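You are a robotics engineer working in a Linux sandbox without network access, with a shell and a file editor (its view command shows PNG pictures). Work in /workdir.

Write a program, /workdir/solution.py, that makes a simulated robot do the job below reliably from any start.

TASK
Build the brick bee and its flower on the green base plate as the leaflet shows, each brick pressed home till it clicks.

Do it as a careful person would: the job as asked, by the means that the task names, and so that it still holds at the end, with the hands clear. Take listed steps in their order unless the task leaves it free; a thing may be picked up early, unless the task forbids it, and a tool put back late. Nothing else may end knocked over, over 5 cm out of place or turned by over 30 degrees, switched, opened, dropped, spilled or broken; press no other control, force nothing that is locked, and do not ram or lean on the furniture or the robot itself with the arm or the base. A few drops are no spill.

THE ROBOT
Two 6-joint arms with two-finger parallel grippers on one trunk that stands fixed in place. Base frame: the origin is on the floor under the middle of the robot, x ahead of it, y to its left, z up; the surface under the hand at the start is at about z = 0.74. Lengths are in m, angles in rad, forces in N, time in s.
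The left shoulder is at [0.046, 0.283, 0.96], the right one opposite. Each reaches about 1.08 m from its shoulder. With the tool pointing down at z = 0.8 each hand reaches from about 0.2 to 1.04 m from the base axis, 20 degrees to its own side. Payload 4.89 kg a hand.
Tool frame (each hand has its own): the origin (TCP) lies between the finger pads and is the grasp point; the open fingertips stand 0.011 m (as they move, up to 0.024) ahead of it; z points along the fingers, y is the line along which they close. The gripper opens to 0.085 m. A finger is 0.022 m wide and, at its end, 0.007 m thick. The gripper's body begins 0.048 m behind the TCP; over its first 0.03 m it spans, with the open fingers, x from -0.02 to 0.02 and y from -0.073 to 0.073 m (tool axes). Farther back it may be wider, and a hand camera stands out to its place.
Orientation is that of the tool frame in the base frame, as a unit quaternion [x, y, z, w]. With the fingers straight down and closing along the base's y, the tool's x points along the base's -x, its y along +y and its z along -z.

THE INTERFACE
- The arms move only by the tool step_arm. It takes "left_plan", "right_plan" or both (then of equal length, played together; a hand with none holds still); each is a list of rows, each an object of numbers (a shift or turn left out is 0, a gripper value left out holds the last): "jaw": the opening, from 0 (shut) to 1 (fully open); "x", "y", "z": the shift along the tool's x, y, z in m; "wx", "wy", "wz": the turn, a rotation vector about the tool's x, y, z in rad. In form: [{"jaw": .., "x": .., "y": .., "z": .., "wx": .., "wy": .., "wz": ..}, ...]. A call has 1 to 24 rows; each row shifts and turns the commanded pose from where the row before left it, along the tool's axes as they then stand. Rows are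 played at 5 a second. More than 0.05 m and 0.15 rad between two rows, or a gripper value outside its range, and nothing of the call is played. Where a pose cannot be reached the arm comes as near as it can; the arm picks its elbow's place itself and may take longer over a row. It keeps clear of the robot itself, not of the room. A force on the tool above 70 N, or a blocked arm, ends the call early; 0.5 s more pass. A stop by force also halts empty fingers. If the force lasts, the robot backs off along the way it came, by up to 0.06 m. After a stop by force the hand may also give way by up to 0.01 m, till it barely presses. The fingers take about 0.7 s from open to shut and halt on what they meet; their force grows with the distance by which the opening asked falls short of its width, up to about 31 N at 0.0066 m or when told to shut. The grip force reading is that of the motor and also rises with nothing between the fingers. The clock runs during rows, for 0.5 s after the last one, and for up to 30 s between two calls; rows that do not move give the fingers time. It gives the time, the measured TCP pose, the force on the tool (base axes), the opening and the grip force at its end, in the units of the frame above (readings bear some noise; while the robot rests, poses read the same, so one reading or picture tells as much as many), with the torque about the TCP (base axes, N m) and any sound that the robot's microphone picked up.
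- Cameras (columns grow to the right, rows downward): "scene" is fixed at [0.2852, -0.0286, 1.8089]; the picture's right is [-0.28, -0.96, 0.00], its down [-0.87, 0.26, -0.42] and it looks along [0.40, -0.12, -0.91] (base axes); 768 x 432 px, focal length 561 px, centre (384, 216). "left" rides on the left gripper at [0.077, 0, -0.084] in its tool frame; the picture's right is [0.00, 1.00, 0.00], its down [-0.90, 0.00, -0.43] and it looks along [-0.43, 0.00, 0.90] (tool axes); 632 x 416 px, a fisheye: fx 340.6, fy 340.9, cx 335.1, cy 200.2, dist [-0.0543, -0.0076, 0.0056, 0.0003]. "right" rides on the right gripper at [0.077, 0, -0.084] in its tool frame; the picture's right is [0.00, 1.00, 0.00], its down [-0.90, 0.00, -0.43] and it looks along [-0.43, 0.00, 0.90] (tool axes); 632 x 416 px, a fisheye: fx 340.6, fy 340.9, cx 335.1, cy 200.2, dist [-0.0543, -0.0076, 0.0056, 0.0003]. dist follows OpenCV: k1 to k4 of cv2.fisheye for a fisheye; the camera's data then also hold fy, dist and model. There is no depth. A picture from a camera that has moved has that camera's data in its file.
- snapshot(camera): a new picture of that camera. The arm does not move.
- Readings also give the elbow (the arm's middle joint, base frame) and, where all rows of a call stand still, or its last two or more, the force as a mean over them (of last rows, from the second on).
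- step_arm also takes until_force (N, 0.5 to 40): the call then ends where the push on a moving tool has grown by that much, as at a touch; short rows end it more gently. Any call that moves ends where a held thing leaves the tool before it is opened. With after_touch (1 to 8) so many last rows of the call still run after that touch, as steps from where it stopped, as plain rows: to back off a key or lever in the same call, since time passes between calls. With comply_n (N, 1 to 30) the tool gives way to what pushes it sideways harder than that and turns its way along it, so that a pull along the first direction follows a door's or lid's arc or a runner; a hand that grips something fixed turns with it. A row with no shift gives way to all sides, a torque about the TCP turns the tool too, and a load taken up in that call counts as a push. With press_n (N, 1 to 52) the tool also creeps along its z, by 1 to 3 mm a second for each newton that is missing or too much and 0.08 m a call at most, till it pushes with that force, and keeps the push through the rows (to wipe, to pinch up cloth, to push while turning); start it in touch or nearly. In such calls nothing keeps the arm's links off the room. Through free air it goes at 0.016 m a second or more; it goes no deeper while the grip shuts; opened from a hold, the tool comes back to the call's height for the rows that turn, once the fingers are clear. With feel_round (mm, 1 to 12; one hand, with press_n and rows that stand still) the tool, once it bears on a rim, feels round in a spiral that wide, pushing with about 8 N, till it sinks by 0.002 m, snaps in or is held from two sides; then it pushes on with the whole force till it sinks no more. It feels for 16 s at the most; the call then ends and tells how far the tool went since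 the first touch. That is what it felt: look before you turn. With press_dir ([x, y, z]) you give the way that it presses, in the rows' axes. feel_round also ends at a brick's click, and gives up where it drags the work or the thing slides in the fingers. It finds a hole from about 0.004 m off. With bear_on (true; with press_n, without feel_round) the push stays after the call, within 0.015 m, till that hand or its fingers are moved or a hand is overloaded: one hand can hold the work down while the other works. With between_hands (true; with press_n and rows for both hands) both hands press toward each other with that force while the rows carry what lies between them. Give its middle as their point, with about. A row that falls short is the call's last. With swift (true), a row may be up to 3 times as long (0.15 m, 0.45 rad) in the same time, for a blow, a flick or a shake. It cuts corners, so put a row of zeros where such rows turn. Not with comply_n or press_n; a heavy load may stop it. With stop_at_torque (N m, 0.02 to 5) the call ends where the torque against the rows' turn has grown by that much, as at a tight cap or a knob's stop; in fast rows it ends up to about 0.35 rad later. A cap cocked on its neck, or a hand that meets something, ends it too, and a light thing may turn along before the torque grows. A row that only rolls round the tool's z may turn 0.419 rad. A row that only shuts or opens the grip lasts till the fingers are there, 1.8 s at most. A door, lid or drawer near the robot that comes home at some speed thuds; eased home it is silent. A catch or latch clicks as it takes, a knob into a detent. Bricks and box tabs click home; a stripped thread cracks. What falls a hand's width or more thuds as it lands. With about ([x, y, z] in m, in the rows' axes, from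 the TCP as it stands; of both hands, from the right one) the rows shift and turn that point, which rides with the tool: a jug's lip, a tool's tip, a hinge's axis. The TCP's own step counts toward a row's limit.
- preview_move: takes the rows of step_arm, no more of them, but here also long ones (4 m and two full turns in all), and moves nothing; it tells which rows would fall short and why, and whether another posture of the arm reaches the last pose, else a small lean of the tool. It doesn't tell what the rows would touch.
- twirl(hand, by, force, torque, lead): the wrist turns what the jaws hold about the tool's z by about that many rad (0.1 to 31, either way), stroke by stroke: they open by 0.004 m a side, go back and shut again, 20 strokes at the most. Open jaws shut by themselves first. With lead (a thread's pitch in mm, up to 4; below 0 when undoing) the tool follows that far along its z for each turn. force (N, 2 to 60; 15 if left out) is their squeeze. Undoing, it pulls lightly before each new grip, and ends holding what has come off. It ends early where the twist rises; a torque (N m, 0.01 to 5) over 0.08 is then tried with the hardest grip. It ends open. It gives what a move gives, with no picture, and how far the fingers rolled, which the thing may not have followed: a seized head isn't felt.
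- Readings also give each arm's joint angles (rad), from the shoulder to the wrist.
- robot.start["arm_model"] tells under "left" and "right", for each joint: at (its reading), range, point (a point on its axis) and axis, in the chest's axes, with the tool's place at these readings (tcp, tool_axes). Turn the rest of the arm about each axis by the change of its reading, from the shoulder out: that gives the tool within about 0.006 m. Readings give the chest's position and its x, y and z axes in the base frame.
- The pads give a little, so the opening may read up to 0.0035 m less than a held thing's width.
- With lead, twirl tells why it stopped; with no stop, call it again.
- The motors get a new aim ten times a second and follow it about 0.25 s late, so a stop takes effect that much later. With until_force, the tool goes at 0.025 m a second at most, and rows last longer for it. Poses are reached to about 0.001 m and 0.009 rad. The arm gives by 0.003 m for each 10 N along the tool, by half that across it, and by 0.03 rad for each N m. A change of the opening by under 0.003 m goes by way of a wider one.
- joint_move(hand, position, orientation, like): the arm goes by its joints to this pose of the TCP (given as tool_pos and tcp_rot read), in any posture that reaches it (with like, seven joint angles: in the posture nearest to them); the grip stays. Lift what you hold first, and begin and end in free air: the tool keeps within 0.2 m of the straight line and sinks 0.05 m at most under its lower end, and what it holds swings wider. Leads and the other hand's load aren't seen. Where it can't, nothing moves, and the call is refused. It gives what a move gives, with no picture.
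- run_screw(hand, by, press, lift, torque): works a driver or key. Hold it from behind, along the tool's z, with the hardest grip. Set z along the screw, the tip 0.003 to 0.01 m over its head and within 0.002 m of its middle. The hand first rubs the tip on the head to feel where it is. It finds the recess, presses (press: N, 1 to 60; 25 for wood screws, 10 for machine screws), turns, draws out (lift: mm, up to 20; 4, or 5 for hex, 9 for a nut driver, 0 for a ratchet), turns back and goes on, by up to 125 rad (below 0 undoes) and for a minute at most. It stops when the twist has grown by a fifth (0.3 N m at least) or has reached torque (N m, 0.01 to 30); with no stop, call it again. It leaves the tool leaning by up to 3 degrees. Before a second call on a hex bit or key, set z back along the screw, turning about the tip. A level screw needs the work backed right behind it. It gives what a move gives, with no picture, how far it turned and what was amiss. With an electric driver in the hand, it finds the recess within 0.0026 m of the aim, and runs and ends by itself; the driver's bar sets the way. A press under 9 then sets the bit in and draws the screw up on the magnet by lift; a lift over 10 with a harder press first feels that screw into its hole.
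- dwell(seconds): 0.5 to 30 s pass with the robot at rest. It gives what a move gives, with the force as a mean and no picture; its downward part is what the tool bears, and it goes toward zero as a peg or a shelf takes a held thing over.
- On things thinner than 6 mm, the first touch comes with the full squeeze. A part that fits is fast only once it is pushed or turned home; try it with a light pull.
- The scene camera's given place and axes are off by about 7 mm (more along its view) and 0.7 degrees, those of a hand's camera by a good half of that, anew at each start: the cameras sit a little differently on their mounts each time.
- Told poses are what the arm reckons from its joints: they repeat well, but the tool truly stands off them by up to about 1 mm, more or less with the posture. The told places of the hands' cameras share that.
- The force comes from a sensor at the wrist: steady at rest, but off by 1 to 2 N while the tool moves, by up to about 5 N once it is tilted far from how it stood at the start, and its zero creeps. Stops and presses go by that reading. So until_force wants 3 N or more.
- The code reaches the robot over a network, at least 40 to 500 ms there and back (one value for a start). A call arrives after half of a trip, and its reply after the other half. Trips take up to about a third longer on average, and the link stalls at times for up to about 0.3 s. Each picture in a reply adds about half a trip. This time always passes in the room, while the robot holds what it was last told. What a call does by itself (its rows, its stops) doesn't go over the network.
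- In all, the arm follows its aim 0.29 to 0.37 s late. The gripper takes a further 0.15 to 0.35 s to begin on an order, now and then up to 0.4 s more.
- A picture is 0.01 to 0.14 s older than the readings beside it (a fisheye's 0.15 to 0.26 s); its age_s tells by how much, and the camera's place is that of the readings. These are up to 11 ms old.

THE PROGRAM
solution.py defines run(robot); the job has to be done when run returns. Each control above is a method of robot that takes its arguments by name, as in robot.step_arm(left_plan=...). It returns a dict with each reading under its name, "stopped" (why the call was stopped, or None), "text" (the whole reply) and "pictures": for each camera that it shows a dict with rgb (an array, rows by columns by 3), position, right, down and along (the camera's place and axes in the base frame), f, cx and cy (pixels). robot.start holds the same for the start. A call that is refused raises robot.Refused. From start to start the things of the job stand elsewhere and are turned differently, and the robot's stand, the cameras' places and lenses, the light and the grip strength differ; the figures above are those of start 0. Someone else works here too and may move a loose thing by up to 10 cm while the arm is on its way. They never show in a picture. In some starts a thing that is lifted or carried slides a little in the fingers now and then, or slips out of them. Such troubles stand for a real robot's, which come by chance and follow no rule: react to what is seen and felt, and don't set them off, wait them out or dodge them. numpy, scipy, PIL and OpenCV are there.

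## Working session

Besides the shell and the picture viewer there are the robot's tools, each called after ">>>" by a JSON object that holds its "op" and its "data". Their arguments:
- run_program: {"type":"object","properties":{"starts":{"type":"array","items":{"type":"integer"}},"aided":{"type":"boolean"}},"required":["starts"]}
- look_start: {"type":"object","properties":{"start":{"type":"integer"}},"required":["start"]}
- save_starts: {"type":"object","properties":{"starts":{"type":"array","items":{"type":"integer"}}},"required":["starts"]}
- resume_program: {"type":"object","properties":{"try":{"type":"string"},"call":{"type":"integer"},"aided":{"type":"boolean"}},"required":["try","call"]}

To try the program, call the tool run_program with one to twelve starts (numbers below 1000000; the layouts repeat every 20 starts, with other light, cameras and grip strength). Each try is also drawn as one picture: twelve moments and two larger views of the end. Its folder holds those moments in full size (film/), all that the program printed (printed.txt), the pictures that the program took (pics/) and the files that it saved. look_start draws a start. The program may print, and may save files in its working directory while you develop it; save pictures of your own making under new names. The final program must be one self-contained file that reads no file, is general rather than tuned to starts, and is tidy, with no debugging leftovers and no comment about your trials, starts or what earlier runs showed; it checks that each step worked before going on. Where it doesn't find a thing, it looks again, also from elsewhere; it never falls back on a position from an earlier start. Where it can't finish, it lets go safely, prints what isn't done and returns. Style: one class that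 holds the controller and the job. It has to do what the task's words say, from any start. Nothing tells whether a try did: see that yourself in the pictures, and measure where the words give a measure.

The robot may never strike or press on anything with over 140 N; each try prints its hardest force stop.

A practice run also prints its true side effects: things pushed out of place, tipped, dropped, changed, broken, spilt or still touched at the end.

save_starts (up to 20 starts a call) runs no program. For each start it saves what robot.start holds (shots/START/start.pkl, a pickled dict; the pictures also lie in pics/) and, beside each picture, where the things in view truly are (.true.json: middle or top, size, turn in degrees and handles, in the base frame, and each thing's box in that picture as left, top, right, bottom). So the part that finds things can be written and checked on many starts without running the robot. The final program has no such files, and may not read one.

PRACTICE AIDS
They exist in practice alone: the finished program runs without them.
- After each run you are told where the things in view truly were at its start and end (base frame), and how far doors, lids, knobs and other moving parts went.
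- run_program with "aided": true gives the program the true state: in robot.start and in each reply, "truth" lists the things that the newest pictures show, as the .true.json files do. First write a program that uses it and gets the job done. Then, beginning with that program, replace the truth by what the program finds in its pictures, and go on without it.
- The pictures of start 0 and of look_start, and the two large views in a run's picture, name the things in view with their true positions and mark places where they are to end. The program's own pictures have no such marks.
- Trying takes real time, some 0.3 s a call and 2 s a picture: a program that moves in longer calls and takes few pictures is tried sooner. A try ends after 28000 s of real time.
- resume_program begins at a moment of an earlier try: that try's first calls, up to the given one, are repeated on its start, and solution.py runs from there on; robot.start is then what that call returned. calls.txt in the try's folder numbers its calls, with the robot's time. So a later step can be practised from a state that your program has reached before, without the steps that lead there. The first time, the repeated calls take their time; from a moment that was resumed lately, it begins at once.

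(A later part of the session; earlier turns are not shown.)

```bash
cd /workdir/dev; ls -la; wc -l *.py; cat vision.py
```

```text
total 176
drwxr-xr-x 3 agent agent  4096 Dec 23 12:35 .
drwxr-xr-x 8 agent agent  4096 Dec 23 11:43 ..
drwxr-xr-x 2 agent agent  4096 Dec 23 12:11 __pycache__
-rw-r--r-- 1 agent agent 53189 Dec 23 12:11 bee.py
-rw-r--r-- 1 agent agent  2474 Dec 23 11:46 debug.py
-rw-r--r-- 1 agent agent  2513 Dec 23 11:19 devlib.py
-rw-r--r-- 1 agent agent  1755 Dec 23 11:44 dv.py
-rw-r--r-- 1 agent agent 30701 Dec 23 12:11 job.py
-rwxr-xr-x 1 agent agent   365 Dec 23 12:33 lg.sh
-rwxr-xr-x 1 agent agent    78 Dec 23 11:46 mk.sh
-rw-r--r-- 1 agent agent  1903 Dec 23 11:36 ortho.py
-rw-r--r-- 1 agent agent   602 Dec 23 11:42 sheet.py
-rw-r--r-- 1 agent agent  1158 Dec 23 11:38 t1.py
-rw-r--r-- 1 agent agent  1228 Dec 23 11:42 t2.py
-rw-r--r-- 1 agent agent  1466 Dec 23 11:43 t3.py
-rw-r--r-- 1 agent agent   531 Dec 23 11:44 t4.py
-rw-r--r-- 1 agent agent  1567 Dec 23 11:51 t5.py
-rw-r--r-- 1 agent agent  1015 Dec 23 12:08 t6.py
-rw-r--r-- 1 agent agent  1242 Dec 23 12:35 t7.py
-rw-r--r-- 1 agent agent 24024 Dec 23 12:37 vision.py
  1125 bee.py
    46 debug.py
    47 devlib.py
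    32 dv.py
   622 job.py
    34 ortho.py
    11 sheet.py
    26 t1.py
    22 t2.py
    24 t3.py
    10 t4.py
    24 t5.py
    18 t6.py
    21 t7.py
   532 vision.py
  2594 total
from functools import lru_cache
from itertools import product
from types import SimpleNamespace as Record

import cv2
import numpy as np
from scipy.optimize import least_squares
from scipy.spatial.transform import Rotation

PITCH, BRICK, PLATE = 0.016, 0.0192, 0.0064
PLAY, LIP, WALL = 0.00015, 0.0034, 0.003
STUD_R, BORE_R, TUBE_R, STUD_H = 0.0047, 0.0029, 0.0065, 0.0045

# name: studs along x, studs along y, height, form. A slope falls toward its +x.
SHAPES = {
    "base plate": (10, 6, PLATE, "box"),
    "2x4 brick": (4, 2, BRICK, "box"),
    "2x2 brick": (2, 2, BRICK, "box"),
    "sloped brick": (2, 2, BRICK, "slope"),
    "round brick": (2, 2, BRICK, "round"),
    "1x1 round brick": (1, 1, BRICK, "round"),
    "2x8 plate": (8, 2, PLATE, "box"),
    "2x6 plate": (6, 2, PLATE, "box"),
    "2x2 plate": (2, 2, PLATE, "box"),
}
BRIGHT = ("green", "light green", "yellow", "brown", "pink")
TABLE = 0.74
X, Y, Z = np.eye(3)


def pose(shift=(0, 0, 0), turn=(0, 0, 0)):
    """A 4 x 4 pose from a shift and a rotation vector."""
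    out = np.eye(4)
    out[:3, :3] = cv2.Rodrigues(np.array(turn, float))[0]
    out[:3, 3] = shift
    return out


def inverse(frame):
    out = np.eye(4)
    out[:3, :3] = frame[:3, :3].T
    out[:3, 3] = -frame[:3, 3] @ frame[:3, :3]
    return out


def apply(frame, points):
    return points @ frame[:3, :3].T + frame[:3, 3]


def turn_of(frame):
    return Rotation.from_matrix(frame[:3, :3]).as_rotvec()


def yaw_of(frame):
    return np.arctan2(frame[1, 0] - frame[0, 1], frame[0, 0] + frame[1, 1])


def tilt_of(frame):
    return np.arccos(np.clip(frame[2, 2], -1, 1))


def distance(a, b):
    return np.linalg.norm(a[:3, 3] - b[:3, 3])


def line(a, b):
    """Edge samples, each a point and its direction, along a straight edge."""
    a, b = np.array(a), np.array(b)
    length = np.linalg.norm(b - a)
    count = max(1, round(length / 0.002))
    points = a + np.outer((np.arange(count) + 0.5) / count, b - a)
    return np.hstack([points, np.tile((b - a) / length, (count, 1))])


def ring(x, y, z, radius):
    angle = np.linspace(0, 2 * np.pi, 4 * round(radius * 800), endpoint=False)
    c, s = np.cos(angle), np.sin(angle)
    return np.stack([x + radius * c, y + radius * s, z + 0 * c, -s, c, 0 * c], 1)


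def box_planes(low, high):
    return np.column_stack([np.vstack([np.eye(3), -np.eye(3)]), np.r_[high, np.negative(low)]])


def loop(corners):
    return [line(a, b) for a, b in zip(corners, corners[1:] + corners[:1])]


def lattice(nx, ny):
    return [((i - (nx - 1) / 2) * PITCH, (j - (ny - 1) / 2) * PITCH) for i in range(nx) for j in range(ny)]


@lru_cache(None)
def geometry(shape):
    """Edges and solids of a shape. Its origin is the middle of its underside."""
    nx, ny, h, form = SHAPES[shape]
    a, b = nx * PITCH / 2 - PLAY, ny * PITCH / 2 - PLAY
    studs = [(x, y) for x, y in lattice(nx, ny) if form != "slope" or x < 0]
    posts = [(x, y, STUD_R, h - 0.001, h + STUD_H) for x, y in studs]
    planes = box_planes((-a, -b, 0), (a, b, h))
    hollow = [ring(x, y, 0, r) for x, y in lattice(nx - 1, ny - 1) for r in (STUD_R, TUBE_R)]
    if form == "round":
        body, planes = [ring(0, 0, 0, a), ring(0, 0, h, a)], None
        hollow.append(ring(0, 0, 0, a - WALL))
        posts.append((0, 0, a, 0, h))
    else:
        side = [(-a, h), (-a, 0), (a, 0), (a, h)]
        if form == "slope":
            side[3:] = [(a, LIP), (0, h)]
            planes = np.vstack([planes, np.array([h - LIP, 0, a, a * h]) / np.hypot(h - LIP, a)])
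        body = [line((x, -b, z), (x, b, z)) for x, z in side]
        body += loop([(x, -b, z) for x, z in side]) + loop([(x, b, z) for x, z in side])
        hollow += loop([(i * (a - WALL), j * (b - WALL), 0) for i, j in ((1, 1), (1, -1), (-1, -1), (-1, 1))])
    rims = [ring(x, y, z, r) for x, y in studs
            for z, r in ((h + STUD_H, STUD_R), (h + STUD_H, BORE_R), (h, STUD_R))]
    return Record(half=np.array([a, b]), height=h, middle=h / 2 * Z, form=form, studs=np.array(studs),
                  body=np.vstack(body), rims=np.vstack(rims), hollow=np.vstack(hollow),
                  points=np.vstack(body + rims)[:, :3], planes=planes, posts=np.array(posts))


def behind_planes(planes, points, eye):
    """Which points a convex solid hides from the eye."""
    room = planes[:, 3] - points @ planes[:, :3].T
    rate = (eye - points) @ planes[:, :3].T + 1e-12
    cut = room / rate
    return np.where(rate < 0, cut, 0).max(1).clip(0) < np.where(rate > 0, cut, 1).min(1)


def behind_shape(shape, points, eye, grow):
    """Which points a shape, grown by a margin, hides from the eye; all in its own frame."""
    solid = geometry(shape)
    x, y, radius, low, high = solid.posts.T
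    ray = eye - points + 1e-12
    px, py = points[:, :1] - x, points[:, 1:2] - y
    t0 = (low - grow - points[:, 2:]) / ray[:, 2:]
    t1 = (high + grow - points[:, 2:]) / ray[:, 2:]
    first, last = np.minimum(t0, t1).clip(0), np.maximum(t0, t1)
    t = -(px * ray[:, :1] + py * ray[:, 1:2]) / (ray[:, :1] ** 2 + ray[:, 1:2] ** 2)
    t = np.minimum(np.maximum(t, first), last)
    near = (px + t * ray[:, :1]) ** 2 + (py + t * ray[:, 1:2]) ** 2 < (radius + grow) ** 2
    hidden = (near & (last > first)).any(1)
    if solid.planes is not None:
        hidden |= behind_planes(solid.planes + [0, 0, 0, grow], points, eye)
    return hidden


def tip_reach(opening):
    """How far the fingertips stand ahead of the TCP; they swing forward as they close."""
    return np.sqrt(0.0575 ** 2 - (opening / 2 - 0.0055) ** 2) - 0.033


def finger_boxes(opening):
    """One finger with its linkage and its half of the palm, as boxes in the hand's frame."""
    y, z = opening / 2, -tip_reach(opening)
    return [((-0.012, y - 0.0007, z - 0.001), (0.012, y + 0.009, z + 0.04)),
            ((-0.009, y, z + 0.008), (0.009, y + 0.016, z + 0.04)),
            ((-0.016, y - 0.002, z + 0.034), (0.016, y + 0.022, z + 0.08)),
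            ((-0.021, y, z + 0.04), (0.021, y + 0.05, z + 0.1)),
            ((-0.021, 0, 0.044), (0.021, 0.075, 0.08))]


def project(view, points):
    local = (points - view.pose[:3, 3]) @ view.pose[:3, :3]
    if view.dist is None:
        return local[..., :2] / local[..., 2:] * view.focal + view.centre
    radius = np.hypot(local[..., 0], local[..., 1]) + 1e-12
    angle = np.arctan2(radius, local[..., 2])
    bent = angle * np.polyval([*view.dist[::-1], 1], np.minimum(angle * angle, 2))
    return local[..., :2] * (bent / radius)[..., None] * view.focal + view.centre


def sample(image, pixels):
    return cv2.remap(image, pixels.astype(np.float32), None, cv2.INTER_LINEAR)


def make_view(picture, hand=None, opening=None):
    """A picture with its camera, its colour gradients and a map of edge directions."""
    told = np.eye(4)
    u, _, vt = np.linalg.svd(np.array([picture[k] for k in ("right", "down", "along")]).T)
    told[:3, :3], told[:3, 3] = u @ vt, picture["position"]
    rgb = np.asarray(picture["rgb"], np.float32)
    soft = cv2.GaussianBlur(np.sqrt(rgb + 12), (0, 0), 0.7)
    gx, gy = cv2.Scharr(soft, -1, 1, 0), cv2.Scharr(soft, -1, 0, 1)
    xx, yy, xy = (gx * gx).sum(2), (gy * gy).sum(2), (gx * gy).sum(2)
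    grain = max(float(np.median(xx + yy)), 1.0)
    grade = np.dstack([xx - yy, 2 * xy]) / (xx + yy + 3 * grain)[..., None]
    return Record(rgb=rgb, gx=gx / grain ** 0.5, gy=gy / grain ** 0.5, grade=grade, told=told,
                  focal=np.array([picture["f"], picture.get("fy", picture["f"])]),
                  centre=np.array([picture["cx"], picture["cy"]]), dist=picture.get("dist"),
                  hand=hand, opening=opening)


def silhouette(view, points):
    hull = cv2.convexHull(project(view, points).round().astype(np.int32))
    return cv2.fillConvexPoly(np.zeros(view.rgb.shape[:2], np.uint8), hull, 1)


def mount_view(view, mount):
    """Correct a view's camera pose, and mark the pixels that lens and gripper leave clear."""
    view.pose = view.told @ mount
    view.clear = np.zeros(view.rgb.shape[:2], np.float32)
    view.clear[3:-3, 3:-3] = 1
    if view.hand is None:
        return view
    pixels = np.indices(view.clear.shape)[::-1].transpose(1, 2, 0)
    view.clear *= (((pixels - view.centre) / view.focal) ** 2).sum(2) < 0.9
    cube = np.indices((4, 4, 4)).reshape(3, -1).T / 3
    for low, high in finger_boxes(view.opening):
        for side in (-1, 1):
            points = apply(view.hand, (low + cube * np.subtract(high, low)) * [1, side, 1])
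            view.clear *= 1 - silhouette(view, points)
    return view


def own_edges(shape, eye):
    """The edges of a lone shape that face the eye, in its own frame."""
    solid = geometry(shape)
    edges = [solid.body, solid.rims] + [solid.hollow] * int(eye[2] < 0)
    if solid.form == "round":
        radius = solid.half[0]
        spread = np.arccos(radius / max(np.hypot(*eye[:2]), radius))
        for angle in np.arctan2(eye[1], eye[0]) + np.array([-spread, spread]):
            x, y = radius * np.cos(angle), radius * np.sin(angle)
            edges.append(line((x, y, 0), (x, y, solid.height)))
    edges = np.vstack(edges)
    return edges[~behind_shape(shape, edges[:, :3], eye, -0.00005)]


def moved(frame, edges):
    return np.hstack([apply(frame, edges[:, :3]), edges[:, 3:] @ frame[:3, :3].T])


def visible_edges(view, pieces, frame, others=()):
    """The edges of a group of (shape, pose) pieces that a view shows, in the group's frame."""
    eye = view.pose[:3, 3]
    groups = [moved(at, own_edges(shape, apply(inverse(frame @ at), eye))) for shape, at in pieces]
    owner = np.repeat(np.arange(len(groups)), [len(group) for group in groups])
    edges = np.vstack(groups)
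    points = apply(frame, edges[:, :3])
    seen = sample(view.clear, project(view, points)[None])[0] > 0.9
    solids = [(shape, frame @ at, -0.00005) for shape, at in pieces]
    solids += [(shape, at, 0.0012) for shape, at in others]
    for index, (shape, at, grow) in enumerate(solids):
        test, back = seen & (owner != index), inverse(at)
        if test.any() and shape != "base plate":
            seen[test] = ~behind_shape(shape, apply(back, points[test]), apply(back, eye), grow)
    return edges[seen]


def edge_pixels(view, edges):
    """Where edges of the base frame lie in the picture, and their normals there."""
    pixels = project(view, edges[:, :3])
    along = project(view, edges[:, :3] + 1e-4 * edges[:, 3:]) - pixels
    return pixels, along[:, ::-1] * [1, -1] / (np.linalg.norm(along, axis=1)[:, None] + 1e-12)


def doubled(normals):
    return np.stack([normals[:, 0] ** 2 - normals[:, 1] ** 2, 2 * normals.prod(1)], 1)


def support(view, edges):
    """For each edge sample, from -1 to 1: how well the picture bears it out."""
    if not len(edges):
        return np.zeros(0)
    pixels, normals = edge_pixels(view, edges)
    return (sample(view.grade, pixels[None])[0] * doubled(normals)).sum(1)


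def edge_offsets(view, pixels, normals, reach):
    """The way in pixels to the likeliest edge along each normal, and its weight."""
    steps = np.arange(-2 * reach - 0.5, 2 * reach + 0.6, 0.5)
    grid = pixels[:, None] + steps[:, None] * normals[:, None]
    nx, ny = normals.T.astype(np.float32)[:, :, None, None]
    aside = (normals[:, ::-1] * [1, -1])[:, None]
    gx, gy = [(sample(g, grid + aside) + sample(g, grid - aside)) / 2 for g in (view.gx, view.gy)]
    across, along = gx * nx + gy * ny, gx * ny - gy * nx
    power = np.sqrt((across * across - along * along).sum(2).clip(0))
    before, here, after = power[:, :-2], power[:, 1:-1], power[:, 2:]
    merit = (here > before) * (here >= after) * here ** 2 / (here ** 2 + 4)
    best = (merit * np.exp(-0.5 * (steps[1:-1] / reach) ** 2)).argmax(1)
    a, b, c, weight = [v[np.arange(len(best)), best] for v in (before, here, after, merit)]
    return steps[best + 1] + (0.25 * (c - a) / (2 * b - a - c + 1e-6)).clip(-0.25, 0.25), weight


FREE = (0.02, 0.02, 0.02, 0.5, 0.5, 0.5)


def refine(views, pieces, frame, slack=FREE, others=(), reaches=(3, 2, 2, 1.5, 1, 1, 1), prior=None):
    """Fit a group's pose to the edges in the views.

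    slack is how far it may stray from the prior, in shifts and turns along the prior's axes.
    """
    prior = frame if prior is None else prior
    spring = np.diag(1 / np.square(slack))
    for stage, reach in enumerate(reaches):
        if stage % 3 == 0:
            edges = [visible_edges(view, pieces, frame, others) for view in views]
        off = inverse(prior) @ frame
        matrix, vector = spring.copy(), -spring @ np.r_[off[:3, 3], turn_of(off)]
        for view, local in zip(views, edges):
            if len(local) < 8:
                continue
            placed = moved(frame, local)
            pixels, normals = edge_pixels(view, placed)
            offset, weight = edge_offsets(view, pixels, normals, reach)
            weight = weight / (1 + (offset / (0.6 * reach)) ** 2) ** 2
            nudged = project(view, placed[:, None, :3] + 1e-5 * frame[:3, :3].T)
            rate = ((nudged - pixels[:, None]) * normals[:, None]).sum(2) / 1e-5
            rate = np.hstack([rate, np.cross(local[:, :3], rate)])
            matrix += rate.T * weight @ rate
            vector += rate.T * weight @ offset
        step = np.linalg.solve(matrix, vector)
        frame = frame @ pose(step[:3], step[3:])
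    votes = np.concatenate([support(view, moved(frame, local)) for view, local in zip(views, edges)])
    return Record(pose=frame, merit=(votes - 0.15).sum(), quality=votes.sum() / (len(votes) + 10),
                  spread=np.sqrt(np.diag(np.linalg.inv(matrix))))


def slide(view, pieces, frame, span, others=(), edges=None):
    """Shift a pose level by up to span to where the view bears its edges out best."""
    if edges is None:
        edges = visible_edges(view, pieces, frame, others)
    if len(edges) < 8:
        return 0.0, frame
    pixels, normals = edge_pixels(view, moved(frame, edges))
    middle = apply(frame, edges[:, :3].mean(0))
    scale = (project(view, middle + 1e-3 * np.array([X, Y])) - project(view, middle)).T / 1e-3
    wide = int(span * np.linalg.norm(scale, 2)) + 1
    corner = np.floor(pixels.min(0))
    cells = np.round(pixels - corner).astype(int)
    pattern = np.zeros((*(cells.max(0)[::-1] + 1), 2), np.float32)
    np.add.at(pattern, (cells[:, 1], cells[:, 0]), doubled(normals))
    window = cv2.warpAffine(view.grade, np.column_stack([np.eye(2), wide - corner]),
                            (pattern.shape[1] + 2 * wide, pattern.shape[0] + 2 * wide))
    votes = cv2.GaussianBlur(cv2.matchTemplate(window, pattern, cv2.TM_CCORR), (0, 0), 0.7)
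    _, best, _, at = cv2.minMaxLoc(votes)
    return best, pose((*np.linalg.solve(scale, np.array(at) - wide), 0)) @ frame


def search(view, pieces, frames, span, keep=3, **options):
    """The best fit in a view, from the most promising of several rough poses."""
    edges = visible_edges(view, pieces, frames[len(frames) // 2], options.get("others", ()))
    tries = sorted((slide(view, pieces, frame, span, edges=edges) for frame in frames), key=lambda t: -t[0])
    return max((refine([view], pieces, frame, **options) for _, frame in tries[:keep]),
               key=lambda fit: fit.merit)


def count_studs(view, pieces, fit, **options):
    """Move a fit of the model by whole studs for as long as that betters it."""
    while True:
        best = max((refine([view], pieces, fit.pose @ pose(PITCH * way), reaches=(1.5, 1), **options)
                    for way in (X, -X, Y, -Y)), key=lambda other: other.merit)
        if best.merit < fit.merit + 5:
            return fit
        fit = best


def find_model(view, pieces, rough, rise, turn):
    """Fit the model in a view, from a pose whose height and heading may be off by so much."""
    frames = [rough @ pose(z * Z, yaw * Z)
              for z in np.arange(-rise, rise + 1e-4, 0.002) for yaw in np.arange(-turn, turn + 1e-4, 0.015)]
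    at = count_studs(view, pieces, search(view, pieces, frames, 0.012)).pose
    frames = [pose(at[:3, 3] + z * Z, yaw_of(at) * Z) for z in np.linspace(-0.003, 0.003, 7)]
    return count_studs(view, pieces, search(view, pieces, frames, 0.003))


def chroma(rgb):
    return np.log((rgb[..., ::2] + 6) / (rgb[..., 1:2] + 6))


def hues(rgb):
    """For each named colour, which pixels have it."""
    red, blue = np.moveaxis(chroma(rgb), -1, 0)
    return {"green": (red < -0.5) & (blue < -0.2) & (blue > 1.2 * red),
            "light green": (red < -0.08) & (blue < -0.45) & (blue < 1.5 * red),
            "yellow": (red > 0.03) & (blue < -0.55) & (blue < -2 * red),
            "brown": (red > 0.07) & (red + 0.6 * blue > 0) & (blue < 0.08),
            "pink": (red > 0.15) & (blue > 0.1),
            "wood": (red > -0.06) & (red + 0.6 * blue < 0) & (blue < -0.17) & (blue > -0.55),
            "grey": (red > -0.4) & (red < 0.07) & (blue > -0.15) & (blue < 0.35)}


def disc(size):
    return cv2.getStructuringElement(cv2.MORPH_ELLIPSE, (int(size / CELL) | 1,) * 2)


CELL = 0.002
GRID = np.mgrid[0.25:1.1:CELL, -0.75:0.75:CELL].transpose(1, 2, 0)


def colour_shares(views, height):
    """For each colour and each cell of a level plane, the share of the views that show it."""
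    points = np.dstack([GRID, np.full(GRID.shape[:2], height)])
    votes, looks = {}, 0
    for view in views:
        pixels, ray = project(view, points), view.pose[:3, 3] - points
        steep = np.hypot(ray[..., 0], ray[..., 1]) < 1.2 * ray[..., 2]
        seen = steep & (sample(view.clear, pixels) > 0.9)
        rgb = sample(cv2.GaussianBlur(view.rgb, (0, 0), 1), pixels)
        masks = hues(rgb)
        light, pale = rgb[..., :2].mean(2), rgb.min(2).astype(np.uint8)
        dark = light < 0.6 * cv2.morphologyEx(light, cv2.MORPH_CLOSE, disc(0.06))
        masks["black"] = dark & ~np.any([masks[colour] for colour in BRIGHT], axis=0)
        masks["white"] = masks.pop("grey") & (pale > 1.35 * cv2.medianBlur(pale, 49))
        looks = looks + seen
        for colour, mask in masks.items():
            votes[colour] = votes.get(colour, 0) + (mask & seen)
    return {colour: cv2.GaussianBlur(count / np.maximum(looks, 2), (0, 0), 1)
            for colour, count in votes.items()}


def patches(mask, width):
    """The connected parts of a mask that are at least so wide."""
    mask = cv2.morphologyEx(mask.astype(np.uint8), cv2.MORPH_OPEN, disc(width))
    count, labels = cv2.connectedComponents(mask, connectivity=4)
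    return [labels == label for label in range(1, count)]


def filled_hull(mask):
    hull = cv2.convexHull(cv2.findNonZero(mask.astype(np.uint8)))
    return cv2.fillConvexPoly(np.zeros(mask.shape, np.uint8), hull, 1) > 0


def make_spot(colour, patch, share=1.0):
    centre, size, angle = cv2.minAreaRect(GRID[patch].astype(np.float32))
    return Record(colour=colour, xy=np.array(centre), size=np.sort(size)[::-1] + CELL, patch=patch,
                  yaw=np.radians(angle + 90 * (size[0] < size[1])), share=share, shape=None, pose=None)


def find_spots(shares, area, agree):
    """The patches of brick colour within an area on which enough views agree."""
    return [make_spot(colour, patch, shares[colour][patch].mean())
            for colour in (*BRIGHT[1:], "black", "white")
            for patch in patches(area & (shares[colour] > agree), 0.009)]


def find_plate(shares, area):
    """The green patch that is most like the base plate, if there is one."""
    green = cv2.morphologyEx((area & (shares["green"] > 0.4)).astype(np.uint8), cv2.MORPH_OPEN, disc(0.009))
    green = cv2.morphologyEx(green, cv2.MORPH_CLOSE, disc(0.08))
    spots = [make_spot("green", patch) for patch in patches(green, 0.009)]
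    return min(spots, key=lambda spot: misfit(spot, "base plate"), default=None)


def misfit(spot, shape):
    """How badly a spot's size suits a shape."""
    return np.abs(np.log(spot.size / (2 * geometry(shape).half))).max()


def map_table(shares):
    """The mat, the other large things on the table, and the area where bricks may lie."""
    wood = np.any(patches(shares["wood"] > 0.45, 0.012), axis=0)
    table = filled_hull(np.any(patches(wood, 0.07), axis=0))
    large = patches(table & ~wood, 0.06)
    mat = max(large, key=lambda patch: (shares["green"][patch] > 0.7).sum())
    clutter = np.zeros_like(mat)
    for patch in large:
        if patch is not mat:
            clutter |= filled_hull(cv2.dilate(patch.astype(np.uint8), disc(0.03)) & table & ~wood)
    return Record(mat=mat, clutter=clutter, area=table & ~clutter)


def symmetries(shape):
    """The turns about z after which a shape looks the same."""
    nx, ny, _, form = SHAPES[shape]
    count = 1 if form == "slope" else 12 if nx == 1 else 4 if nx == ny else 2
    return [pose(turn=2 * np.pi * k / count * Z) for k in range(count)]


def tumbles(shape):
    """The turns that lay a shape on each of its faces."""
    nx, ny, _, form = SHAPES[shape]
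    quarters = [0 * Y, 2 * Y, -Y] + [X] * (nx > ny) + [X, -X, 1.5 * Y] * (form == "slope")
    spins = (0.5, 1.0) if shape == "round brick" else ()
    return ([pose(turn=np.pi / 2 * turn) for turn in quarters]
            + [pose(turn=-np.pi / 2 * Y) @ pose(turn=spin * Z) for spin in spins])


def rest_poses(shape, spot, levels, toppled):
    """The ways in which a shape may lie at a spot: on either level, or aslant between them."""
    nx, ny, _, _ = SHAPES[shape]
    solid, faces, leans = geometry(shape), [np.eye(4)], (0.12, 0.23) if nx > ny else (0.25, 0.42)
    yaws = np.radians(np.arange(0, 360 / len(symmetries(shape)), 9 if nx > 1 else 30))
    if nx > ny:
        yaws = spot.yaw + np.radians(np.arange(-15, 16, 3))
    if toppled:
        faces, leans = tumbles(shape), (*leans, 1.6 * leans[1])
        yaws = np.r_[yaws, yaws + np.pi] if nx > 4 else np.radians(np.arange(0, 360, 9))
    rests = [(level, 0 * X) for level in levels]
    rests += [(min(levels), lean * axis) for lean in leans for axis in (X, -X, Y, -Y)]
    frames = []
    for (level, lean), yaw, face in product(rests, yaws, faces):
        frame = pose((*spot.xy, 0), lean) @ pose(turn=yaw * Z) @ face @ pose(-solid.middle)
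        frames.append(pose((level - apply(frame, solid.points)[:, 2].min()) * Z) @ frame)
    return frames


def triangulate(views, pieces, frame):
    """Move a pose along the first view's line of sight to where the second view has it."""
    ray = frame[:3, 3] - views[0].pose[:3, 3]
    edges = visible_edges(views[1], pieces, frame)
    frames = [pose(ray / ray[2] * rise) @ frame for rise in np.arange(-0.007, 0.007, 0.0005)]
    return max(frames, key=lambda at: support(views[1], moved(at, edges)).sum())


def colour_of(views, shape, frame):
    """The colour that the views show within a shape's outline."""
    inside = []
    for view in views:
        mask = silhouette(view, apply(frame, geometry(shape).points))
        inside.append(cv2.blur(view.rgb, (3, 3))[cv2.erode(mask, np.ones((5, 5))) * view.clear > 0])
    masks = hues(np.vstack(inside + [np.zeros((1, 3))]))
    colour = max(BRIGHT, key=lambda name: masks[name].mean())
    if masks[colour].mean() > 0.2:
        return colour
    return "white" if shape == "2x6 plate" else "black"


def recognise(views, spot, shape, levels, toppled, others):
    """How well two views of a spot bear out a shape, in its likeliest poses."""
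    fits, pieces = [], [(shape, np.eye(4))]
    starts = rest_poses(shape, spot, levels, toppled)
    for pair in (views, views[::-1]):
        tries = [slide(pair[0], pieces, frame, 0.012) for frame in starts]
        starts = [frame for _, frame in sorted(tries, key=lambda t: -t[0])[:12 + len(tries) // 10]]
        for frame in starts[:12 if toppled else 2]:
            fit = refine(views, pieces, triangulate(pair, pieces, frame), others=others)
            foot = apply(fit.pose, geometry(shape).points)[:, 2].min()
            fit.shape = shape
            fit.merit *= 1 if min(levels) - 0.0025 < foot < max(levels) + 0.0025 else 0.7
            fits.append(fit)
    return fits
```

```bash
cd /workdir/dev; cat job.py | head -420
```

```text
# The leaflet, in its order: colour, shape, place in studs from the base plate's middle,
# height of the underside above the base plate's top, and turn in degrees.
# The fingers close across each piece's own y.
BELLY, BACK = BRICK + PLATE, 3 * BRICK + PLATE
LEAFLET = [
    ("black", "2x4 brick", -3, 0, 0, 90),
    ("black", "2x4 brick", 1, 0, 0, 90),
    ("light green", "round brick", 4, -2, 0, 0),
    ("pink", "round brick", 4, -2, BRICK, 0),
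    ("black", "2x8 plate", -1, 0, BRICK, 0),
    ("yellow", "2x2 brick", -4, 0, BELLY, 0),
    ("black", "2x2 brick", -2, 0, BELLY, 0),
    ("yellow", "2x2 brick", 0, 0, BELLY, 0),
    ("brown", "2x2 brick", 2, 0, BELLY, 0),
    ("yellow", "sloped brick", -4, 0, BELLY + BRICK, 180),
    ("black", "2x2 brick", -2, 0, BELLY + BRICK, 0),
    ("yellow", "2x2 brick", 0, 0, BELLY + BRICK, 0),
    ("brown", "2x2 brick", 2, 0, BELLY + BRICK, 0),
    ("white", "2x6 plate", -2, 0, BACK, 90),
    ("white", "2x6 plate", 0, 0, BACK, 90),
    ("black", "2x2 plate", -2, 0, BACK + PLATE, 0),
    ("yellow", "2x2 plate", 0, 0, BACK + PLATE, 0),
    ("brown", "sloped brick", 2, 0, BACK, 0),
    ("black", "1x1 round brick", 1.5, 0.5, BACK + BRICK, 90),
    ("black", "1x1 round brick", 1.5, -0.5, BACK + BRICK, 90),
]
PLAN = [(colour, shape, pose((u * PITCH, v * PITCH, PLATE + height), np.radians(turn) * Z))
        for colour, shape, u, v, height, turn in LEAFLET]
# The pushes in N with which a piece is pressed home, by its length in studs.
PUSHES = {1: (12,), 2: (18,), 4: (18, 31)}
SIDES = {"left": 1, "right": -1}
WIDE, ROOM = 0.085, 0.007
# A hand's frame is its tool frame turned so that z points up and x away from the camera.
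FLIP = np.array([-1, 1, -1])
STILL = {"z": 0.0}
SPIRAL = np.r_[0, np.linspace(0.001, 0.0028, 17) * np.exp(np.arange(17) * 0.25j * np.pi), 0]
WIGGLE = [STILL] * 4 + [{"x": step.real, "y": step.imag} for step in np.diff(SPIRAL.round(4)).tolist()]


def wrap(angle):
    return (angle + np.pi) % (2 * np.pi) - np.pi


def cells(points):
    index = np.round((points[..., :2] - GRID[0, 0]) / CELL).astype(np.int32)
    return index.clip(0, np.subtract(GRID.shape[:2], 1)).astype(np.int32)


def footprint(shape, frame):
    hull = cv2.convexHull(cells(apply(frame, geometry(shape).body[:, :3]))[:, ::-1].copy())
    return cv2.fillConvexPoly(np.zeros(GRID.shape[:2], np.uint8), hull, 1) > 0


def top_of(shape, frame):
    solid = geometry(shape)
    return apply(frame, np.vstack([solid.body, solid.rims])[:, :3])[:, 2].max()


@lru_cache(None)
def underside(opening):
    """Points under the fingers, the gripper, its camera and the wrist, in the hand's frame."""
    boxes = finger_boxes(opening) + [((-0.04, 0, 0.076), (0.04, 0.06, 0)),
                                     ((-0.115, 0, 0.07), (0, 0.025, 0)),
                                     ((-0.055, 0, 0.14), (0.055, 0.055, 0))]
    points = np.array([(x, y, low[2]) for low, high in boxes
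                       for x in np.linspace(low[0], high[0], 9)
                       for y in np.linspace(low[1], high[1], 6)])
    return np.vstack([points, points * [1, -1, 1]])


class BeeBuilder:
    def __init__(self, robot):
        self.robot = robot
        self.reading = robot.start
        self.arms = {side: self.measure_arm(side) for side in SIDES}
        self.mounts = {camera: np.eye(4) for camera in (*SIDES, "scene")}
        self.level = TABLE
        self.base = self.table = None
        self.spots = []
        self.built = [("base plate", np.eye(4))]
        self.held = None
        self.clicked = False

    def note(self, *words):
        pass

    # Arms

    def measure_arm(self, side):
        """The shoulder's place and the link lengths."""
        model = self.robot.start["arm_model"][side]
        point, axis = np.array(model["point"]), np.array(model["axis"])
        links = [np.linalg.norm(np.cross(point[b] - point[a], axis[1])) for a, b in ((1, 3), (3, 4))]
        return Record(shoulder=point[0] + self.robot.start["chest position"], length=sum(links),
                      aside=(point[5] - point[0]) @ axis[1],
                      wrist=abs((point[6] - point[5]) @ axis[5]),
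                      tool=abs((model["tcp"] - point[5]) @ axis[6]))

    def posture(self, side, frame):
        """The arm's heading with its hand at a pose, and the reach it has to spare."""
        arm = self.arms[side]
        wrist = apply(frame, arm.tool * Z) - arm.shoulder
        heading = np.arctan2(wrist[1], wrist[0]) - np.arcsin(arm.aside / np.hypot(*wrist[:2]))
        across = np.array([-np.sin(heading), np.cos(heading), 0])
        link = np.cross(across, frame[:3, 2])
        end = wrist - arm.aside * across - arm.wrist * link / np.linalg.norm(link)
        return heading, arm.length - np.linalg.norm(end)

    def roll(self, side, frame):
        """The angle of the last joint with the hand at a pose."""
        return wrap(yaw_of(frame) - self.posture(side, frame)[0])

    def reaches(self, side, frame, spare=0.006):
        return self.posture(side, frame)[1] > spare and abs(self.roll(side, frame)) < 2.85

    def within_reach(self, side, frame):
        """The pose, drawn toward the shoulder as far as it has to be."""
        for _ in range(3):
            heading, spare = self.posture(side, frame)
            back = min(0, spare - 0.005)
            frame = pose((back * np.cos(heading), back * np.sin(heading), 0)) @ frame
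        return frame

    def hand(self, side):
        frame = pose(self.reading[side + "_tool_pos"])
        frame[:3, :3] = Rotation.from_quat(self.reading[side + "_tcp_rot"]).as_matrix() * FLIP
        return frame

    def opening(self, side):
        return self.reading[side + "_opening"]

    def play(self, side, rows, **options):
        """Play rows; tells whether they ran to their end."""
        for first in range(0, len(rows), 24):
            self.reading = self.robot.step_arm(**{side + "_plan": rows[first:first + 24]}, **options)
            self.clicked |= "click" in str(self.reading.get("heard"))
            if self.reading["stopped"] or "out of reach" in self.reading["text"]:
                return False
        return True

    def path(self, side, start, goal, stride=0.045):
        """Poses on a straight line, turning the way round that the last joint allows."""
        yaws = [self.posture(side, at)[0] + self.roll(side, at) for at in (start, goal)]
        a, b = [np.r_[at[:3, 3], turn_of(at @ pose(turn=-yaw * Z)), yaw]
                for at, yaw in zip((start, goal), yaws)]
        way = b - a
        turn = np.linalg.norm(way[3:6] + way[6] * Z) + 0.3 * np.linalg.norm(way[3:6])
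        count = int(max(np.linalg.norm(way[:3]) / stride, turn / 0.14)) + 1
        return [pose(p[:3], p[3:6]) @ pose(turn=p[6] * Z) for p in np.linspace(a, b, count + 1)[1:]]

    def move(self, side, *goals, stride=0.045, opening=None, rest=2, **options):
        """Go along straight lines through the goals, and come to rest."""
        here, rows = self.hand(side), []
        for goal in goals:
            rows += [STILL] * bool(rows)
            for frame in self.path(side, here, self.within_reach(side, goal), stride):
                frame = self.within_reach(side, frame)
                step, here = inverse(here) @ frame, frame
                values = np.r_[step[:3, 3] * FLIP, turn_of(step) * FLIP].round(4).tolist()
                rows.append(dict(zip(("x", "y", "z", "wx", "wy", "wz"), values)))
        if opening is not None:
            rows[0]["jaw"] = opening / WIDE
        return self.play(side, rows + [STILL] * rest, **options)

    def shift(self, side, by, **options):
        return self.move(side, pose(by) @ self.hand(side), **options)

    def trim(self, side, goal, point=np.zeros(3)):
        """Bring a point of the hand as near to its goal as the arm's millimetre steps allow."""
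        for _ in range(3):
            here = self.hand(side)
            miss = apply(goal, point) - apply(here, point)
            turn = turn_of(goal @ inverse(here))
            turn[np.abs(turn) < 0.007] = 0
            if np.abs(miss).max() < 0.00058 and not turn.any():
                return
            aim = pose(turn=turn) @ here
            aim[:3, 3] = here[:3, 3]
            aim[:3, 3] += (apply(goal, point) - apply(aim, point)).round(3)
            self.move(side, aim)

    def jaws(self, side, opening):
        self.play(side, [{"jaw": float(np.clip(opening / WIDE, 0, 1))}])

    def touch(self, side, depth, force=3):
        """Go down until something is touched; tells whether it was."""
        self.shift(side, -depth * Z, stride=0.002, rest=0, until_force=force)
        return bool(self.reading["stopped"])

    def press(self, side, force, rows=(STILL,) * 8):
        down = -self.hand(side)[2, :3] * FLIP
        self.play(side, list(rows), press_n=float(np.clip(force, 1, 52)), press_dir=down.round(4).tolist())

    def heights(self, margin, without=None):
        """A map of how high things stand on the table, each widened by a margin."""
        depth = np.cumsum(self.table.clutter, axis=0) * CELL
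        tops = TABLE + self.table.clutter * np.minimum(0.03 + 1.9 * depth, 0.28)
        things = [(spot.patch, top_of(spot.shape, spot.pose) if spot.shape else self.level + BRICK + STUD_H)
                  for spot in self.spots if spot is not without]
        things += [(footprint(shape, self.base @ at), top_of(shape, self.base @ at)) for shape, at in self.built]
        for patch, top in things:
            tops[patch] = tops[patch].clip(top)
        return cv2.dilate(tops, disc(2 * margin))

    def clearances(self, tops, frame, opening):
        """How high the points under a hand and what it holds are above the things on the table."""
        points = underside(round(opening, 3))
        if self.held:
            points = np.vstack([points, apply(self.held.pose, geometry(self.held.shape).body[:, :3])])
        points = apply(frame, points)
        return points[:, 2] - tops[tuple(cells(points).T)]

    def travel(self, side, goal, opening=None):
        """Go to a pose, over whatever stands in the way."""
        start, tops = self.hand(side), self.heights(0.012)
        widths = np.linspace(self.opening(side), opening or 0, 3 if opening else 1)
        goal = self.within_reach(side, goal)
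        for floor in np.arange(min(start[2, 3], goal[2, 3]), TABLE + 0.2, 0.01).tolist() + [TABLE + 0.2]:
            ends = [self.within_reach(side, pose(max(0, floor - at[2, 3]) * Z) @ at) for at in (start, goal)]
            way = product(self.path(side, *ends, 0.01), widths)
            if all(self.clearances(tops, at, width).min() > 0.007 for at, width in way):
                break
        over = [end for end, at in zip(ends, (start, goal)) if end[2, 3] > at[2, 3] + 1e-4]
        return self.move(side, *over, goal, opening=opening)

    def use(self, side):
        """Clear the table of the other hand."""
        other = "left" if side == "right" else "right"
        self.park(other)

    def park(self, side):
        goal = pose((0.42, 0.6 * SIDES[side], TABLE + 0.28))
        if np.linalg.norm(self.hand(side)[:3, 3] - goal[:3, 3]) > 0.03:
            here = self.hand(side)
            self.move(side, pose(max(0, TABLE + 0.19 - here[2, 3]) * Z) @ here, goal, rest=0)

    # Looking

    def look(self, camera):
        picture = self.robot.snapshot(camera=camera)["pictures"][camera]
        gripper = (self.hand(camera), self.opening(camera)) if camera in SIDES else ()
        view = mount_view(make_view(picture, *gripper), self.mounts[camera])
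        view.camera = camera
        return view

    def look_at(self, side, point, yaw, distance, lean=(0, 0, 0)):
        """Take a picture of a point from about that far, with the hand clear of everything."""
        frame = pose(point, yaw * Z) @ pose(turn=lean)
        tops = self.heights(0.015)
        for away in np.arange(distance, distance + 0.1, 0.01):
            goal = self.within_reach(side, frame @ pose((0.077 - 0.43 * away, 0, 0.9 * away - 0.084)))
            if self.clearances(tops, goal, WIDE).min() > 0.01:
                break
        self.travel(side, goal, WIDE)
        return self.look(side)

    def survey(self):
        """Pictures of the whole table, from both hands and the fixed camera."""
        views = []
        for side, sign in SIDES.items():
            self.use(side)
            self.shift(side, max(0, TABLE + 0.2 - self.hand(side)[2, 3]) * Z, rest=0)
            for x, y in ((0.46, 0.42), (0.46, 0.14), (0.64, 0.14), (0.82, 0.14), (0.82, 0.42), (0.64, 0.42)):
                self.move(side, pose((x, sign * y, TABLE + 0.28)), opening=WIDE)
                views.append(self.look(side))
            self.park(side)
        return views + [self.look("scene")]

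    def read_survey(self, views):
        """Note the loose things in a survey; gives the spot that is most like the base plate."""
        shares = colour_shares([mount_view(v, self.mounts[v.camera]) for v in views], TABLE + 0.015)
        self.table = map_table(shares)
        spots = find_spots(shares, self.table.area)
        self.spots = [spot for spot in spots if spot.colour != "green"]
        return min((s for s in spots if s.colour == "green"), key=lambda s: misfit(s, "base plate"))

    def calibrate(self, side):
        """Find how a hand's camera sits on its mount, from views of the base plate and a touch."""
        self.use(side)
        middle = self.base[:3, 3]
        heading = self.posture(side, self.base)[0]
        views, fits = [], []
        for yaw, lean in ((0, (0, 0, 0)), (-1.2, (0, 0, 0)), (-0.3, (0.35, 0.1, 0)),
                          (0.3, (-0.35, 0.1, 0)), (1.2, (0, 0, 0))):
            view = self.look_at(side, middle, heading / 2 + yaw, 0.19, lean)
            fit = find_model(view, self.built, self.base, *((0.008, 0.015) if views else (0.026, 0.09)))
            self.note("cal", fit.quality)
            if fit.quality > 0.4:
                views.append(view)
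                fits.append(inverse(view.pose) @ fit.pose)
                self.base = pose(fit.pose[:3, 3], yaw_of(fit.pose) * Z)
        stud = apply(self.base, np.array([PITCH / 2, PITCH / 2, PLATE + STUD_H]))
        over = pose(stud + (tip_reach(0) + 0.016) * Z, heading * Z)
        if self.level == TABLE and self.reaches(side, over):
            self.travel(side, over, 0.004)
            if self.touch(side, 0.03):
                self.level = self.hand(side)[2, 3] - tip_reach(0) - PLATE - STUD_H + 0.0004

        def misses(x):
            mount, base = pose(x[:3], x[3:6]), self.base @ pose(x[6:9], x[9] * Z)
            errors = [inverse(base) @ view.told @ mount @ fit for view, fit in zip(views, fits)]
            felt = (base[2, 3] - self.level) * (self.level != TABLE)
            return np.r_[np.ravel([np.r_[e[:3, 3], 0.1 * turn_of(e)] for e in errors]), felt] * 1e3

        best = least_squares(misses, np.zeros(10), loss="soft_l1", f_scale=0.4)
        self.mounts[side] = pose(best.x[:3], best.x[3:6])
        self.base = self.base @ pose(best.x[6:9], best.x[9] * Z)
        self.note("mount", side, best.x[:6] * 1e3, "residual", best.fun.std(), best.fun[-1], "level", self.level, self.base)

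    def examine(self, spot):
        """Look at a spot from two sides, and note what lies there and how."""
        point = np.array([*spot.xy, self.level + 0.01])
        sides = [side for side in SIDES if self.reaches(side, pose(point + 0.07 * Z), 0.02)]
        side = min(sides or SIDES, key=lambda s: np.linalg.norm(self.hand(s)[:3, 3] - point)
                   if sides else -self.posture(s, pose(point))[1])
        self.use(side)
        yaws = sorted((-0.55, 0.55), key=lambda yaw: abs(yaw - yaw_of(self.hand(side))))
        views = [self.look_at(side, point, yaw, 0.16) for yaw in yaws]
        fits = recognise(views, spot, self.level)
        fit = fits[0]
        colour = colour_of(views, fit.shape, fit.pose)
        self.note("examine", spot.colour, spot.size * 1e3, "->", colour, fit.shape, fit.quality, fit.merit, fit.pose,
                  [(f.shape, round(f.merit)) for f in fits if f.shape != fit.shape][:1])
        if fit.quality < 0.25:
            self.spots = [other for other in self.spots if other is not spot]
            return
        spot.colour, spot.shape = colour, fit.shape
        self.locate(spot, fit.pose)

    def locate(self, spot, frame):
        """Note a known piece's pose, and forget the other spots that were parts of it."""
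        spot.pose, spot.xy, spot.patch = frame, frame[:2, 3], footprint(spot.shape, frame)
        near = cv2.dilate(spot.patch.astype(np.uint8), disc(0.012))
        self.spots = [other for other in self.spots
                      if other is not spot and not near[tuple(cells(other.xy))]] + [spot]

    def resurvey(self):
        known = [spot for spot in self.spots if spot.shape]
        self.read_survey(self.survey())
        model = footprint("base plate", self.base)
        self.spots = [spot for spot in self.spots if not model[tuple(cells(spot.xy))]]
        for spot in known:
            if any(s.colour == spot.colour and np.linalg.norm(s.xy - spot.xy) < 0.01 for s in self.spots):
                self.locate(spot, spot.pose)

    def find(self, colour, shape):
        """A loose piece of that colour and shape, with its pose."""
        surveys = 0
        while True:
            for spot in self.spots:
                if (spot.colour, spot.shape) == (colour, shape):
                    return spot
            unknown = [s for s in self.spots if not s.shape and s.colour == colour and misfit(s, shape) < 1]
            if unknown:
                self.examine(min(unknown, key=lambda s: misfit(s, shape) - s.share))
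            elif surveys < 1:
                surveys += 1
                self.resurvey()
            else:
                raise RuntimeError(f"no {colour} {shape} is to be found")

    # Picking

    @staticmethod
    def grips(shape):
        """The width at which a shape is held, and the hand's poses in the shape's frame."""
        solid = geometry(shape)
        if solid.height == PLATE:
            width, tips = PITCH + 2 * STUD_R, PLATE + 0.0009
        else:
            width, tips = 2 * solid.half[1], 0.008
        place = (-0.003 * (solid.form == "slope"), 0, tips + tip_reach(width))
        return width, [pose(place, yaw * Z) for yaw in (0, np.pi)]

    def choose_grasp(self, spot, target):
        """The hand and grip that best take a piece and, if any can, also set it at its target."""
        width, grips = self.grips(spot.shape)
        maps = [self.heights(margin, spot) for margin in (0.002, 0.008)]
        options = []
        for side, turn, grip in product(SIDES, symmetries(spot.shape), grips):
            take, put = spot.pose @ turn @ grip, target @ grip
            if not self.reaches(side, take):
                continue
            direct = self.reaches(side, pose(0.01 * Z) @ put, 0.008)
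            hits = [int((self.clearances(tops, take, width + ROOM) < 0).sum()) for tops in maps]
            cost = 3 * min(hits[0], 1) + 0.2 * hits[0] + 0.03 * hits[1] + 3 * abs(take[2, 1])
            cost += 0.2 * yaw_of(take) ** 2 + np.linalg.norm(self.hand(side)[:3, 3] - take[:3, 3])
            cost += 0.3 * yaw_of(put) ** 2 if direct else 10
            options.append(Record(cost=cost, side=side, turn=turn, grip=grip, direct=direct,
                                  width=width, hits=hits))
        if not options:
            raise RuntimeError(f"the {spot.colour} {spot.shape} lies out of reach")
        return min(options, key=lambda option: option.cost)

    def pick(self, spot, grasp):
        """Take a piece up; tells whether it is in the hand."""
        side, pieces = grasp.side, [(spot.shape, np.eye(4))]
        self.use(side)
        frame = spot.pose @ grasp.turn
        above = frame @ grasp.grip @ pose(0.026 * Z)
        self.travel(side, above, grasp.width + ROOM)
        view = self.look(side)
        slack = (0.002, 0.002, 0.0003, 0.01, 0.01, 0.05)
        fit = count_studs(view, pieces, search(view, pieces, [frame], 0.005, slack=slack), slack=slack)
        self.note("pick", side, grasp.direct, grasp.hits, "q", fit.quality, "moved", inverse(frame) @ fit.pose)
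        if fit.quality < 0.3 or distance(fit.pose, frame) > 0.006:
            return False
        take = fit.pose @ grasp.grip
        if self.move(side, take @ pose(0.02 * Z), take @ pose(0.002 * Z), stride=0.005, until_force=6):
            self.trim(side, take)
            self.jaws(side, 0)
        self.note("gripped", self.opening(side), grasp.width, inverse(self.hand(side)) @ fit.pose)
        if abs(self.opening(side) - grasp.width) > 0.0025:
            self.jaws(side, max(self.opening(side), grasp.width) + 0.004)
            self.move(side, above, stride=0.015)
            return False
        self.spots = [other for other in self.spots if other is not spot]
        self.held = Record(side=side, spot=spot, shape=spot.shape, width=self.opening(side),
                           pose=inverse(self.hand(side)) @ fit.pose)
        self.held.pose[1, 3] = 0
```

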